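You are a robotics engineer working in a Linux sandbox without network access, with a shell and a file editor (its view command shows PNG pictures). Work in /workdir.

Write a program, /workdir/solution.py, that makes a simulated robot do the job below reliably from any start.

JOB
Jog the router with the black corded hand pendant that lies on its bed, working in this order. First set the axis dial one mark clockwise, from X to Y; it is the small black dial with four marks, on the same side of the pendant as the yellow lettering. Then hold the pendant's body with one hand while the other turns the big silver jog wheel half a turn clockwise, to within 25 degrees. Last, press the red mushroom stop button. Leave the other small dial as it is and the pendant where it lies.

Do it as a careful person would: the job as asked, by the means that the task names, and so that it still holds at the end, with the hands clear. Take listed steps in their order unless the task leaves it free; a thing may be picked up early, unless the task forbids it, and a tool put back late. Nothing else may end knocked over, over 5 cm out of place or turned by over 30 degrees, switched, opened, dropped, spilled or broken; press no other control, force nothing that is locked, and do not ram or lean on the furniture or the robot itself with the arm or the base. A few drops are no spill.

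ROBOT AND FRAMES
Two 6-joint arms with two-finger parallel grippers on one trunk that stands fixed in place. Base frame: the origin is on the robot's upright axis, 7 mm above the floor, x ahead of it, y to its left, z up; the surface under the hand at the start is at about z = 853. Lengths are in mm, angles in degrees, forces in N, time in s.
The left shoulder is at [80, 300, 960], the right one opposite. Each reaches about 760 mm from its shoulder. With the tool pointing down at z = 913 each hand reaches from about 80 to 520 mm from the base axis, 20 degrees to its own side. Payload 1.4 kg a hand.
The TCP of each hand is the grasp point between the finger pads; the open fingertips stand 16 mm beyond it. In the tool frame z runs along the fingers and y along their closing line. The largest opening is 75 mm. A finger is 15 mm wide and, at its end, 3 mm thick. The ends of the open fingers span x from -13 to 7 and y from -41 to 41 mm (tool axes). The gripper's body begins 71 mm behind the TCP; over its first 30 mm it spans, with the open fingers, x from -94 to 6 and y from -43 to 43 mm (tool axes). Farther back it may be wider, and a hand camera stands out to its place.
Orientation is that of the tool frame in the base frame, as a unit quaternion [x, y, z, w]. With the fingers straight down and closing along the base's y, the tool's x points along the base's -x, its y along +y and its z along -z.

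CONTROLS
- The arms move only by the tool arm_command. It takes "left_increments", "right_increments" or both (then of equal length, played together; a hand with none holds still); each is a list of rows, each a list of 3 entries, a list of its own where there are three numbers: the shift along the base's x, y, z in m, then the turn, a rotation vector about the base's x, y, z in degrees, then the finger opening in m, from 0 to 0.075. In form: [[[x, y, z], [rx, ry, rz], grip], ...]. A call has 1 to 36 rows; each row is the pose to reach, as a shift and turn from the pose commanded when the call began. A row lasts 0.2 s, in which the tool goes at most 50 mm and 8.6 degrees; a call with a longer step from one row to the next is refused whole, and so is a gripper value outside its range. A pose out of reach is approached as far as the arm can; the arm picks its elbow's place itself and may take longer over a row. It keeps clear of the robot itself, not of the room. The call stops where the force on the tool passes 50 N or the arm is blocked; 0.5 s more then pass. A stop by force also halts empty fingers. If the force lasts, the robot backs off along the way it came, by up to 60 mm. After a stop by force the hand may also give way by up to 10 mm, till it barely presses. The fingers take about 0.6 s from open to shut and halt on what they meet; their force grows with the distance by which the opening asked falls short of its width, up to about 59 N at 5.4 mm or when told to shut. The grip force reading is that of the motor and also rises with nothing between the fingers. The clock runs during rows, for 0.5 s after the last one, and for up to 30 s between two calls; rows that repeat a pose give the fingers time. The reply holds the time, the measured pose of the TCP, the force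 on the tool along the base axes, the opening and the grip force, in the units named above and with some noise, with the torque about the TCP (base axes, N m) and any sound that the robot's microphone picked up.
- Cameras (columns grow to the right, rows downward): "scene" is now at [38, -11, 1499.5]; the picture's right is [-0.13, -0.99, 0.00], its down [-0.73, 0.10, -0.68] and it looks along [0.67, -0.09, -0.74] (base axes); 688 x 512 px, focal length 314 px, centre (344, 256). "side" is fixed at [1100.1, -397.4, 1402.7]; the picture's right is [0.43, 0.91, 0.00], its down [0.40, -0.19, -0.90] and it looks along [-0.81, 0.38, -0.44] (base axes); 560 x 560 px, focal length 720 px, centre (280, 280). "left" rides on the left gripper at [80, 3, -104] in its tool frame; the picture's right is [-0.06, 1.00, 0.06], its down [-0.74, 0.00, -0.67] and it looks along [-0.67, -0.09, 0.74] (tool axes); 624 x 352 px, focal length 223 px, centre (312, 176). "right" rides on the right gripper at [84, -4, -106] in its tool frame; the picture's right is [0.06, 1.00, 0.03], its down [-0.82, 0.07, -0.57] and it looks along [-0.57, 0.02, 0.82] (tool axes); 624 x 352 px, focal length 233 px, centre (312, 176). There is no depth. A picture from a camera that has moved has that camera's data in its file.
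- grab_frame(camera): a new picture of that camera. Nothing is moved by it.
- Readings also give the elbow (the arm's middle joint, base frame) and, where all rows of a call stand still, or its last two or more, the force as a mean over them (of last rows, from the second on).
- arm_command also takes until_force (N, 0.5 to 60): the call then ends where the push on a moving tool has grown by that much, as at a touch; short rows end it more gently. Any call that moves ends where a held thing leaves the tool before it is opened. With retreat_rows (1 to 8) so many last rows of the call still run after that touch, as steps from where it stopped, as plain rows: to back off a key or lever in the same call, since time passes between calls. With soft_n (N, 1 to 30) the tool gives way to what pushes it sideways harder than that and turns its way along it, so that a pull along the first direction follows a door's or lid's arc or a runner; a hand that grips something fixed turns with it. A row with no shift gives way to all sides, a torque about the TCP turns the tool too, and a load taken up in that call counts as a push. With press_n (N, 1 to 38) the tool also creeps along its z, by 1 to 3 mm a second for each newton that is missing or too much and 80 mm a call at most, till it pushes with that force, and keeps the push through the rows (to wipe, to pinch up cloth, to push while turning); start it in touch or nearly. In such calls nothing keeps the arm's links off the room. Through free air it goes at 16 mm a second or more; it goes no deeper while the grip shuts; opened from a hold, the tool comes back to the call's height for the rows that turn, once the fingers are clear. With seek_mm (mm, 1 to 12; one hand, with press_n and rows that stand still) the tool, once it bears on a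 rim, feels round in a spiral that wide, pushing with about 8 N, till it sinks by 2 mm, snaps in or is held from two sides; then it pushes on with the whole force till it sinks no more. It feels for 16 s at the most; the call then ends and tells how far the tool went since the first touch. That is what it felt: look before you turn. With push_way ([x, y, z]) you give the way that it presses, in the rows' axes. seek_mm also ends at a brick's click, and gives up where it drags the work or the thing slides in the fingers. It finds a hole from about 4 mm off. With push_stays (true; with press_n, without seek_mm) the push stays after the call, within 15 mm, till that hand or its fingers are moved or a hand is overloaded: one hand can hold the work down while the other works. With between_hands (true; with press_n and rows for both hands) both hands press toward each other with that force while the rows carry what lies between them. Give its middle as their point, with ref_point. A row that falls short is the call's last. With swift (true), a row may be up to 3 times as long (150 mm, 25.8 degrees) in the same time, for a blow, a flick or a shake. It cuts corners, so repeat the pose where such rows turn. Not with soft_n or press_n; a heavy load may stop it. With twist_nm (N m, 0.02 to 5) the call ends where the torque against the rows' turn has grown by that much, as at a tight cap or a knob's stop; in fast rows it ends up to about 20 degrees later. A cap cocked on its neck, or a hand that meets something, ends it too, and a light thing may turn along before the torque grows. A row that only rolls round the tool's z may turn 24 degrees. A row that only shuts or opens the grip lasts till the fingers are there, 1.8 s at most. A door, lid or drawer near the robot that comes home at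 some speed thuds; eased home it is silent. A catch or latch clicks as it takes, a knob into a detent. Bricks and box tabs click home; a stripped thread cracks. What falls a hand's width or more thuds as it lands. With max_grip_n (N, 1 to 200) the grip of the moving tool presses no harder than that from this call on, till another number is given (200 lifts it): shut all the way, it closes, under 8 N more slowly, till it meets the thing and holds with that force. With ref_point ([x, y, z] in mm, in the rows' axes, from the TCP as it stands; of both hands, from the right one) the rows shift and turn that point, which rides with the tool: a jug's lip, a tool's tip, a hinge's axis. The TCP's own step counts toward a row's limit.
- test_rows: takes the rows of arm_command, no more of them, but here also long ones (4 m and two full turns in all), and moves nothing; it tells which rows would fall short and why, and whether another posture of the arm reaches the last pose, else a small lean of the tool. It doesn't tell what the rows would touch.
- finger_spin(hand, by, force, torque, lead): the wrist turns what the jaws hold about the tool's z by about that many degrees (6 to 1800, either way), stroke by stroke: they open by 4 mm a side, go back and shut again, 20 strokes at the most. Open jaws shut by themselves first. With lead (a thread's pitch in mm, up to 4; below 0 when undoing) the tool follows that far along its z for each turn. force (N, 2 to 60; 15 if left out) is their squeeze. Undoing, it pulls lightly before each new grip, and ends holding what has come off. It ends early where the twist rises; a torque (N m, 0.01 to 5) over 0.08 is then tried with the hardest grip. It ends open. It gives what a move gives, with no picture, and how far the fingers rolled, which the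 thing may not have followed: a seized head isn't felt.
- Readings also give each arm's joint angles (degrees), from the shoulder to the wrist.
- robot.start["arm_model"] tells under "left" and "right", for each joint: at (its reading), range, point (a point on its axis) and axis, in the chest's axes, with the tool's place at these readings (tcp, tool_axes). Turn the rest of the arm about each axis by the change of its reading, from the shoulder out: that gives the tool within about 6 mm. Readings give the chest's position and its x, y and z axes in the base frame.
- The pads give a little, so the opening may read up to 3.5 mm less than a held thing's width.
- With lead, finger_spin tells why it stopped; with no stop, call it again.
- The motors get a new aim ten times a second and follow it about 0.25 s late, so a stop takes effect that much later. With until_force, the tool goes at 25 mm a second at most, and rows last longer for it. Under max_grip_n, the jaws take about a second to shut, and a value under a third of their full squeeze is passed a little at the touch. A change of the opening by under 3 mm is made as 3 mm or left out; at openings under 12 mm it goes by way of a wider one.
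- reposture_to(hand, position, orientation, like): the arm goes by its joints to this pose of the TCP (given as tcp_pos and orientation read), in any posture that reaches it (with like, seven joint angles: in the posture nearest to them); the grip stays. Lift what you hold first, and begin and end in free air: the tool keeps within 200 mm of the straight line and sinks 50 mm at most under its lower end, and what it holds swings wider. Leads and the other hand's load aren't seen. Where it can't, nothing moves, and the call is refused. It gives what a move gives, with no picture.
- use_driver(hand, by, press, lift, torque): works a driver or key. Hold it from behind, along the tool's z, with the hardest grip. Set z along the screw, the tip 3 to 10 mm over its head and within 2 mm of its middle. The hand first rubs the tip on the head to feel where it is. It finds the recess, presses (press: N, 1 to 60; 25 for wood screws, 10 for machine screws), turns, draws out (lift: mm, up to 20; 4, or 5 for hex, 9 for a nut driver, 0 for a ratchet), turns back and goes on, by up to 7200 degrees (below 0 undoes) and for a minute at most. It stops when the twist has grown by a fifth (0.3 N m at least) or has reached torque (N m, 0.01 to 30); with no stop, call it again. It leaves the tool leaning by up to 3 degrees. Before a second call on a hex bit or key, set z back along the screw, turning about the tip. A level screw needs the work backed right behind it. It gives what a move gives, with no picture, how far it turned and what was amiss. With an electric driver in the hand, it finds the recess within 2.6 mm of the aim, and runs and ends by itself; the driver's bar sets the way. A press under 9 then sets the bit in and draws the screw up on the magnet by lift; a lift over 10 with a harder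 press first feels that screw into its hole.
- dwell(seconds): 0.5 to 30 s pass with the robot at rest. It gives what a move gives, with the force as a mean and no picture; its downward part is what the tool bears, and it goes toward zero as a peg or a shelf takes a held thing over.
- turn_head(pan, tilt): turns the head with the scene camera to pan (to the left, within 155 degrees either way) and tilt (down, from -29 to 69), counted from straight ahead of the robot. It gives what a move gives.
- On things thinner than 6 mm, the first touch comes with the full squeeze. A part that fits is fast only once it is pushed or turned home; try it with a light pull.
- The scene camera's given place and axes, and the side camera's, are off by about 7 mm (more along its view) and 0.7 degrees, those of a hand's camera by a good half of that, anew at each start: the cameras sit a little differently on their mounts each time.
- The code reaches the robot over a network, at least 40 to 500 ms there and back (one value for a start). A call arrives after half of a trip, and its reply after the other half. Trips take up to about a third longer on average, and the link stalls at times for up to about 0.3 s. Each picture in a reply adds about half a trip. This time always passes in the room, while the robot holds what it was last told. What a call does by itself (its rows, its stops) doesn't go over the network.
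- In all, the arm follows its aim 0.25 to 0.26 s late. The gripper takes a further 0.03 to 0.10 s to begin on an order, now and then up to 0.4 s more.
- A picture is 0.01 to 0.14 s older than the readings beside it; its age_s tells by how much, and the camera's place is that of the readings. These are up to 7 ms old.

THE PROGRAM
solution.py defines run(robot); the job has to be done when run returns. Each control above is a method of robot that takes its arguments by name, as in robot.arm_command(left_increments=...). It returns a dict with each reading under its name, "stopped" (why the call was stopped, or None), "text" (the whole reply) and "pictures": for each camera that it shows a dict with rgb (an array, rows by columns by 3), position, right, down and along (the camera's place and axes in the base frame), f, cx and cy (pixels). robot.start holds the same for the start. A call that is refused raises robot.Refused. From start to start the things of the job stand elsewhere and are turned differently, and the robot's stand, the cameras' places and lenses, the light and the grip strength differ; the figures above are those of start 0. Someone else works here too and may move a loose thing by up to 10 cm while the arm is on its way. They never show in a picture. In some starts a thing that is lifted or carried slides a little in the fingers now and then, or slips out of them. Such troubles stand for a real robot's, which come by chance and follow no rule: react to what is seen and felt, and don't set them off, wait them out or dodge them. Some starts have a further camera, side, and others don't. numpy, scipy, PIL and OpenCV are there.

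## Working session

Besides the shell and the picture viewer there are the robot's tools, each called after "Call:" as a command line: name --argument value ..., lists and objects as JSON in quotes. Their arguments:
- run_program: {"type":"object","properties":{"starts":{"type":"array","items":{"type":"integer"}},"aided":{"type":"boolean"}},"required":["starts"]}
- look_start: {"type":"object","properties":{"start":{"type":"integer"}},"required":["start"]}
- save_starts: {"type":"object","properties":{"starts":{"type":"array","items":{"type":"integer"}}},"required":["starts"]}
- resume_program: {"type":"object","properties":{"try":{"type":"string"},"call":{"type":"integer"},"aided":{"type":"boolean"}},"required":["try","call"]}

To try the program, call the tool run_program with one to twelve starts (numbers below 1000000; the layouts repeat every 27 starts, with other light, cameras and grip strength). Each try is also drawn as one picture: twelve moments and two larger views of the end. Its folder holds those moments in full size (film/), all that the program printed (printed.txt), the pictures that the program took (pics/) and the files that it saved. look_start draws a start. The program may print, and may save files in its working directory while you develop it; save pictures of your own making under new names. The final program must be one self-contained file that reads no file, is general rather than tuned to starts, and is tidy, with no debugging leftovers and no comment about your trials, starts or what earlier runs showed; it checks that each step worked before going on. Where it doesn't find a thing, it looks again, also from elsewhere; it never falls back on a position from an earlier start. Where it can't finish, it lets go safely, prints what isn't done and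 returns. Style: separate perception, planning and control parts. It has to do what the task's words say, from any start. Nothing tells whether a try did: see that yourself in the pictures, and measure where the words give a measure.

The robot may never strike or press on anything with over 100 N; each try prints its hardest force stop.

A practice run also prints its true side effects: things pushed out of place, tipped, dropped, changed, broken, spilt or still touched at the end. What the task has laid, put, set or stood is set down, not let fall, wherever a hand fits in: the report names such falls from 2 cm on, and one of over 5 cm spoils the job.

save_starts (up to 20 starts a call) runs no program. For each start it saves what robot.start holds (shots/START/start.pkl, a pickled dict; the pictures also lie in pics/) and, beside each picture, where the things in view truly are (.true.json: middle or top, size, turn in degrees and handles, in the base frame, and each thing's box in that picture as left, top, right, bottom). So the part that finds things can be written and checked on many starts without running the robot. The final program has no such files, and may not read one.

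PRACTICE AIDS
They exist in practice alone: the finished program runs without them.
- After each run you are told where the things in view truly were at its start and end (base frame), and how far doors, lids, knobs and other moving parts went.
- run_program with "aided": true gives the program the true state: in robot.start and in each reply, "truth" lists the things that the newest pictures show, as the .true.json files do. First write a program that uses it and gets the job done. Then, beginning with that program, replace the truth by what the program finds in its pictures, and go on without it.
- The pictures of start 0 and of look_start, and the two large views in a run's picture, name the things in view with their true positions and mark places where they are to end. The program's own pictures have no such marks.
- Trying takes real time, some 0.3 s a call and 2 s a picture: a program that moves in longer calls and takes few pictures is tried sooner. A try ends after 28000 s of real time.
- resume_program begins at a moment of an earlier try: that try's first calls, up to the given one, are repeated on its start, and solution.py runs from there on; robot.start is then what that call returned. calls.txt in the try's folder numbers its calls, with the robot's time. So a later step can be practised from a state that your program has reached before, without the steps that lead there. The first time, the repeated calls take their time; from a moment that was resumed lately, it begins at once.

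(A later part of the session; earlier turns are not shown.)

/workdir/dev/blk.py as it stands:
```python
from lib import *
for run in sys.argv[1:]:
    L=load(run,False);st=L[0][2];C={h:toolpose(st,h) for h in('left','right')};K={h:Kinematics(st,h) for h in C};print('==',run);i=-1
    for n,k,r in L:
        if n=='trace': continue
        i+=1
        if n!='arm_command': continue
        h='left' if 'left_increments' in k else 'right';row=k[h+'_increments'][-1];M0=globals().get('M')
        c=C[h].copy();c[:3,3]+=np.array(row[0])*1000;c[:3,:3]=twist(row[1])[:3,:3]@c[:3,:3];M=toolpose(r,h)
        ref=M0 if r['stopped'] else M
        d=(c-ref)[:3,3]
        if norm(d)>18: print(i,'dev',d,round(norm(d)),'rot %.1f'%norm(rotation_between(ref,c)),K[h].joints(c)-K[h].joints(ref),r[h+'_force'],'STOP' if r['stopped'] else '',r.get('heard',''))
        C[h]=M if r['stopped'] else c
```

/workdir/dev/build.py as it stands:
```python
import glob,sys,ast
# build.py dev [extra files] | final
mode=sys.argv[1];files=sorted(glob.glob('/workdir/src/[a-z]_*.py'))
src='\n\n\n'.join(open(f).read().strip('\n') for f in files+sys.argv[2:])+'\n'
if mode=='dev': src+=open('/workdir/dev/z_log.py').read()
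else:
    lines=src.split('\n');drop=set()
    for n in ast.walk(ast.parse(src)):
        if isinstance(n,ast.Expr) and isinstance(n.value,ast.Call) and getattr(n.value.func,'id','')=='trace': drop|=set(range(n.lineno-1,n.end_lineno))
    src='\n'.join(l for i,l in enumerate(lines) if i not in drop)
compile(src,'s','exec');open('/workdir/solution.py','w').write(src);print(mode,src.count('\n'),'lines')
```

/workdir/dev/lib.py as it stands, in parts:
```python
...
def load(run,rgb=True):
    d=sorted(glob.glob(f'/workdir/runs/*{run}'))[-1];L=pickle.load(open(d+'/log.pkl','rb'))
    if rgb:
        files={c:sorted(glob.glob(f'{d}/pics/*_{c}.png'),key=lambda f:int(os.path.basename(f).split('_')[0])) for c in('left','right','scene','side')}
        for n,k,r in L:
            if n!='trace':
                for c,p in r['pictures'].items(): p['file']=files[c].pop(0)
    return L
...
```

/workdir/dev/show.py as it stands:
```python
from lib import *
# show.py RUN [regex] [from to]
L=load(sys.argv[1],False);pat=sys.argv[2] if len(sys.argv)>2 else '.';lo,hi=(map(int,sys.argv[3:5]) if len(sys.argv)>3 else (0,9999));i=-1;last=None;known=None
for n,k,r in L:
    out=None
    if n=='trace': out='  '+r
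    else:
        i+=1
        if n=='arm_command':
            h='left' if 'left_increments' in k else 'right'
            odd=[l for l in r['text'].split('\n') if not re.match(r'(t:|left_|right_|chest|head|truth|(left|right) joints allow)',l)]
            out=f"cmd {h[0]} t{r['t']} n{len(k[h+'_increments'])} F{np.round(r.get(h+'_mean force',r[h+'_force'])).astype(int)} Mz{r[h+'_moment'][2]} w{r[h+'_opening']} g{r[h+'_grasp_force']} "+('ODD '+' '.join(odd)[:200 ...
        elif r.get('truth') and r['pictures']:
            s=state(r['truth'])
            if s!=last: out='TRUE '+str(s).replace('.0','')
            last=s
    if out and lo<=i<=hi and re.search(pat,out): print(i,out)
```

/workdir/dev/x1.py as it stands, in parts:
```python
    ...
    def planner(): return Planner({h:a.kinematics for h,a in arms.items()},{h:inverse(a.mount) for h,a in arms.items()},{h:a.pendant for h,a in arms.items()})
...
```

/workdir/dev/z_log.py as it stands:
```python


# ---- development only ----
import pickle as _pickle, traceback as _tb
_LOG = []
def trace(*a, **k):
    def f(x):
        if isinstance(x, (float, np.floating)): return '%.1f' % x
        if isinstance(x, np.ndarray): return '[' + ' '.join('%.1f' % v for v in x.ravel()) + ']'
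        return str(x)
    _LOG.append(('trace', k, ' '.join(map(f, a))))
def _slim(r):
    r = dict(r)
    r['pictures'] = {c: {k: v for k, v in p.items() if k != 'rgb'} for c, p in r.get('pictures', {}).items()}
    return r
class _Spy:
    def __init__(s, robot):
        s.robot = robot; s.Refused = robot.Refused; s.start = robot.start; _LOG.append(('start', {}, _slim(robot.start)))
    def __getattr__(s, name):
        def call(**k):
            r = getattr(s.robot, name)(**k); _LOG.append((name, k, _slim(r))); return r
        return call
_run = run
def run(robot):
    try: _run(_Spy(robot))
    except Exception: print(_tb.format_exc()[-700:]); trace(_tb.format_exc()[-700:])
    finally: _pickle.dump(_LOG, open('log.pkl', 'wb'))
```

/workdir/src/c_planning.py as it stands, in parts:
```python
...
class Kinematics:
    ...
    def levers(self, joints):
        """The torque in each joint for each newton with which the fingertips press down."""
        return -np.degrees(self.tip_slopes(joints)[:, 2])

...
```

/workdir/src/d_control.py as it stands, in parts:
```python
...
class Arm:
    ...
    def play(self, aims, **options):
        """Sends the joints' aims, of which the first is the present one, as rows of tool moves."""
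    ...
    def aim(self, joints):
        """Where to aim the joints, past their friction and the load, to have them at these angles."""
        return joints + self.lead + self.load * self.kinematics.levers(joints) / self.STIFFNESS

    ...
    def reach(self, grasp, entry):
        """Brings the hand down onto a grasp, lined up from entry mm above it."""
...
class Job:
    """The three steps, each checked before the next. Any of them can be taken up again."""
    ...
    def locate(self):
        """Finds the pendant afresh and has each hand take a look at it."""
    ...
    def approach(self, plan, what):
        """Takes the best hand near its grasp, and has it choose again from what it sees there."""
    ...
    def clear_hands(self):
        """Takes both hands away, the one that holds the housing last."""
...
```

Call:
run_program --starts '[5403,24,5,9,1018]' --aided true

```text
start 5403: the program ran to its end; ended at 78 s after 47 calls; force stops 1, the hardest at 50 N; side effects: none; picture: runs/020_start5403/film.png
truly, at the start (base frame, mm): axis selector dial middle [650.0, -93.0, 901.0], turned to -15.0 degrees (shut -45.0, open 45.0); jog pendant middle [636.0, -105.0, 871.0], turned -113.0 degrees; jog wheel middle [585.0, -84.0, 901.0], turned to -0.0 degrees (shut 0.0, open 360.0); emergency stop button middle [684.0, -126.0, 910.0], slid to 0.0 (shut 0.0, open 4.0); pendant cord middle [642.0, 172.0, 787.0]; step selector dial middle [637.0, -124.0, 901.0], turned to 0.0 degrees (shut -35.0, open 35.0); seat slat middle [705.0, -612.0, 858.0], turned 2.0 degrees
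truly, at the end (base frame, mm): axis selector dial middle [650.0, -93.0, 901.0], turned to -15.0 degrees (shut -45.0, open 45.0); jog pendant middle [636.0, -105.0, 871.0], turned -113.0 degrees; jog wheel middle [585.0, -84.0, 901.0], turned to -0.0 degrees (shut 0.0, open 360.0); emergency stop button middle [684.0, -126.0, 906.0], slid to 4.5 (shut 0.0, open 4.0); step selector dial middle [637.0, -124.0, 901.0], turned to -0.0 degrees (shut -35.0, open 35.0); pendant cord middle [642.0, 172.0, 787.0]
truly, parts that move: axis selector dial turns from -45 (shut) to 45 (open) degrees: -15 at the start, -15 to -15 on the way, -15 at the end; jog wheel turns from 0 (shut) to 360 (open) degrees: -0 at the start, -0 to -0 on the way, -0 at the end; emergency stop button slides from 0 (shut) to 4 (open) mm: 0 at the start, 0 to 4.5 on the way, 4.5 at the end; step selector dial turns from -35 (shut) to 35 (open) degrees: 0 at the start, 0 to 0 on the way, -0 at the end; primary mouse button slides from 0 (shut) to 2 (open) mm: -0 at the start, -0 to -0 on the way, -0 at the end; scroll wheel turns from 0 (shut) to 360 (open) degrees: 0 at the start, 0 to 0 on the way, 0 at the end; secondary mouse button slides from 0 (shut) to 2 (open) mm: -0 at the start, -0 to -0 on the way, -0 at the end; wooden clamp knob turns from -180 (shut) to 1800 (open) degrees: -128 at the start, -128 to -128 on the way, -128 at the end
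Setback: the right arm was stopped: stopped in row 2 (right hand): the force on the tool passed its limit at 50 N (the readings are from after the stop); the commanded pose is now the measured one

start 24: the program ran to its end; ended at 55 s after 37 calls; force stops 0; side effects: none; picture: runs/020_start24/film.png
truly, at the start (base frame, mm): axis selector dial middle [667.0, 22.0, 909.0], turned to -15.0 degrees (shut -45.0, open 45.0); jog pendant middle [683.0, 30.0, 878.0], turned 56.0 degrees; jog wheel middle [728.0, -1.0, 908.0], turned to -0.0 degrees (shut 0.0, open 360.0); emergency stop button middle [640.0, 60.0, 917.0], slid to 0.0 (shut 0.0, open 4.0); pendant cord middle [742.0, 218.0, 809.0]; step selector dial middle [685.0, 49.0, 909.0], turned to -0.0 degrees (shut -35.0, open 35.0); brass setting block middle [809.0, 266.0, 869.0], turned -85.0 degrees
truly, at the end (base frame, mm): axis selector dial middle [667.0, 22.0, 909.0], turned to -15.0 degrees (shut -45.0, open 45.0); jog pendant middle [683.0, 30.0, 878.0], turned 56.0 degrees; jog wheel middle [728.0, -1.0, 908.0], turned to 0.0 degrees (shut 0.0, open 360.0); emergency stop button middle [640.0, 60.0, 913.0], slid to 4.5 (shut 0.0, open 4.0); step selector dial middle [685.0, 49.0, 909.0], turned to 0.0 degrees (shut -35.0, open 35.0); pendant cord middle [742.0, 218.0, 809.0]; brass setting block middle [809.0, 266.0, 869.0], turned -85.0 degrees
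truly, parts that move: axis selector dial turns from -45 (shut) to 45 (open) degrees: -15 at the start, -15 to -15 on the way, -15 at the end; jog wheel turns from 0 (shut) to 360 (open) degrees: -0 at the start, -0 to -0 on the way, 0 at the end; emergency stop button slides from 0 (shut) to 4 (open) mm: 0 at the start, 0 to 4.5 on the way, 4.5 at the end; step selector dial turns from -35 (shut) to 35 (open) degrees: -0 at the start, -0 to -0 on the way, 0 at the end; wooden clamp knob turns from -180 (shut) to 1800 (open) degrees: -128 at the start, -128 to -128 on the way, -128 at the end; wooden clamp arm turns from 0 (shut) to 80 (open) degrees: 0 at the start, 0 to 0 on the way, 0 at the end; secondary mouse button slides from 0 (shut) to 2 (open) mm: -0 at the start, -0 to -0 on the way, -0 at the end; spindle head slides from -70 (shut) to 75 (open) mm: -0 at the start, -0 to -0 on the way, -0 at the end

start 5: the program ran to its end; ended at 67 s after 35 calls; force stops 0; side effects: none; picture: runs/020_start5/film.png
truly, at the start (base frame, mm): axis selector dial middle [590.0, 28.0, 910.0], turned to -15.0 degrees (shut -45.0, open 45.0); jog pendant middle [600.0, 12.0, 880.0], turned -30.0 degrees; jog wheel middle [572.0, -35.0, 910.0], turned to -0.0 degrees (shut 0.0, open 360.0); emergency stop button middle [626.0, 58.0, 919.0], slid to 0.0 (shut 0.0, open 4.0); pendant cord middle [627.0, 135.0, 812.0]; step selector dial middle [618.0, 11.0, 910.0], turned to 0.0 degrees (shut -35.0, open 35.0)
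truly, at the end (base frame, mm): axis selector dial middle [590.0, 28.0, 910.0], turned to -15.0 degrees (shut -45.0, open 45.0); jog pendant middle [600.0, 12.0, 880.0], turned -31.0 degrees; jog wheel middle [572.0, -35.0, 910.0], turned to -0.0 degrees (shut 0.0, open 360.0); emergency stop button middle [627.0, 58.0, 914.0], slid to 4.5 (shut 0.0, open 4.0); pendant cord middle [627.0, 135.0, 812.0]; step selector dial middle [618.0, 11.0, 910.0], turned to -0.0 degrees (shut -35.0, open 35.0)
truly, parts that move: axis selector dial turns from -45 (shut) to 45 (open) degrees: -15 at the start, -15 to -15 on the way, -15 at the end; jog wheel turns from 0 (shut) to 360 (open) degrees: -0 at the start, -0 to -0 on the way, -0 at the end; emergency stop button slides from 0 (shut) to 4 (open) mm: 0 at the start, 0 to 4.5 on the way, 4.5 at the end; step selector dial turns from -35 (shut) to 35 (open) degrees: 0 at the start, 0 to 0 on the way, -0 at the end; wooden clamp knob turns from -180 (shut) to 1800 (open) degrees: -128 at the start, -128 to -128 on the way, -128 at the end; wooden clamp arm turns from 0 (shut) to 80 (open) degrees: 0 at the start, 0 to 0 on the way, 0 at the end; primary mouse button slides from 0 (shut) to 2 (open) mm: -0 at the start, -0 to -0 on the way, -0 at the end; brush skirt slides from 0 (shut) to 30 (open) mm: -0 at the start, -0 to -0 on the way, -0 at the end

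start 9: the program ran to its end; ended at 90 s after 42 calls; force stops 1, the hardest at 50 N; side effects: none; picture: runs/020_start9/film.png
truly, at the start (base frame, mm): axis selector dial middle [544.0, -41.0, 916.0], turned to -15.0 degrees (shut -45.0, open 45.0); jog pendant middle [562.0, -37.0, 886.0], turned 38.0 degrees; jog wheel middle [596.0, -81.0, 915.0], turned to -0.0 degrees (shut 0.0, open 360.0); emergency stop button middle [529.0, 4.0, 924.0], slid to 0.0 (shut 0.0, open 4.0); pendant cord middle [688.0, 105.0, 815.0]; step selector dial middle [570.0, -20.0, 916.0], turned to -0.0 degrees (shut -35.0, open 35.0); brass setting block middle [789.0, 151.0, 877.0], turned -93.0 degrees
truly, at the end (base frame, mm): axis selector dial middle [544.0, -41.0, 916.0], turned to -15.0 degrees (shut -45.0, open 45.0); jog pendant middle [562.0, -37.0, 886.0], turned 38.0 degrees; jog wheel middle [596.0, -81.0, 915.0], turned to 0.0 degrees (shut 0.0, open 360.0); emergency stop button middle [529.0, 4.0, 920.0], slid to 4.5 (shut 0.0, open 4.0); step selector dial middle [570.0, -20.0, 916.0], turned to 0.0 degrees (shut -35.0, open 35.0); pendant cord middle [688.0, 105.0, 815.0]; brass setting block middle [789.0, 151.0, 877.0], turned -93.0 degrees
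truly, parts that move: axis selector dial turns from -45 (shut) to 45 (open) degrees: -15 at the start, -15 to -15 on the way, -15 at the end; jog wheel turns from 0 (shut) to 360 (open) degrees: -0 at the start, -0 to -0 on the way, 0 at the end; emergency stop button slides from 0 (shut) to 4 (open) mm: 0 at the start, 0 to 4.5 on the way, 4.5 at the end; step selector dial turns from -35 (shut) to 35 (open) degrees: -0 at the start, -0 to -0 on the way, 0 at the end; wooden clamp knob turns from -180 (shut) to 1800 (open) degrees: -128 at the start, -128 to -128 on the way, -128 at the end; wooden clamp arm turns from 0 (shut) to 80 (open) degrees: 0 at the start, 0 to 0 on the way, 0 at the end; spindle head slides from -70 (shut) to 75 (open) mm: -0 at the start, -0 to -0 on the way, -0 at the end; brush skirt slides from 0 (shut) to 30 (open) mm: -0 at the start, -0 to -0 on the way, -0 at the end
Setback: the left arm was stopped: stopped in row 3 (left hand): the force on the tool passed its limit at 50 N (the readings are from after the stop); the commanded pose is now the measured one

start 1018: the program ran to its end; ended at 88 s after 42 calls; force stops 1, the hardest at 50 N; side effects: none; picture: runs/020_start1018/film.png
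truly, at the start (base frame, mm): axis selector dial middle [586.0, -55.0, 917.0], turned to -15.0 degrees (shut -45.0, open 45.0); jog pendant middle [597.0, -39.0, 887.0], turned 84.0 degrees; jog wheel middle [652.0, -45.0, 917.0], turned to -0.0 degrees (shut 0.0, open 360.0); emergency stop button middle [545.0, -33.0, 926.0], slid to 0.0 (shut 0.0, open 4.0); pendant cord middle [708.0, 172.0, 800.0]; step selector dial middle [590.0, -22.0, 917.0], turned to -0.0 degrees (shut -35.0, open 35.0); brass setting block middle [767.0, 175.0, 877.0], turned -91.0 degrees
truly, at the end (base frame, mm): axis selector dial middle [586.0, -55.0, 917.0], turned to -15.0 degrees (shut -45.0, open 45.0); jog pendant middle [597.0, -39.0, 887.0], turned 84.0 degrees; jog wheel middle [652.0, -45.0, 917.0], turned to 0.0 degrees (shut 0.0, open 360.0); emergency stop button middle [545.0, -33.0, 921.0], slid to 4.5 (shut 0.0, open 4.0); step selector dial middle [590.0, -22.0, 917.0], turned to 0.0 degrees (shut -35.0, open 35.0); pendant cord middle [708.0, 172.0, 800.0]; brass setting block middle [767.0, 175.0, 877.0], turned -91.0 degrees
truly, parts that move: axis selector dial turns from -45 (shut) to 45 (open) degrees: -15 at the start, -15 to -15 on the way, -15 at the end; jog wheel turns from 0 (shut) to 360 (open) degrees: -0 at the start, -0 to -0 on the way, 0 at the end; emergency stop button slides from 0 (shut) to 4 (open) mm: 0 at the start, 0 to 4.5 on the way, 4.5 at the end; step selector dial turns from -35 (shut) to 35 (open) degrees: -0 at the start, -0 to -0 on the way, 0 at the end; wooden clamp knob turns from -180 (shut) to 1800 (open) degrees: -128 at the start, -128 to -128 on the way, -128 at the end; wooden clamp arm turns from 0 (shut)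 to 80 (open) degrees: 0 at the start, 0 to 0 on the way, 0 at the end; brush skirt slides from 0 (shut) to 30 (open) mm: -0 at the start, -0 to -0 on the way, -0 at the end; spindle head slides from -70 (shut) to 75 (open) mm: -0 at the start, -0 to -0 on the way, -0 at the end
Setback: the right arm was stopped: stopped in row 3 (right hand): the force on the tool passed its limit at 50 N (the readings are from after the stop); the commanded pose is now the measured one
```

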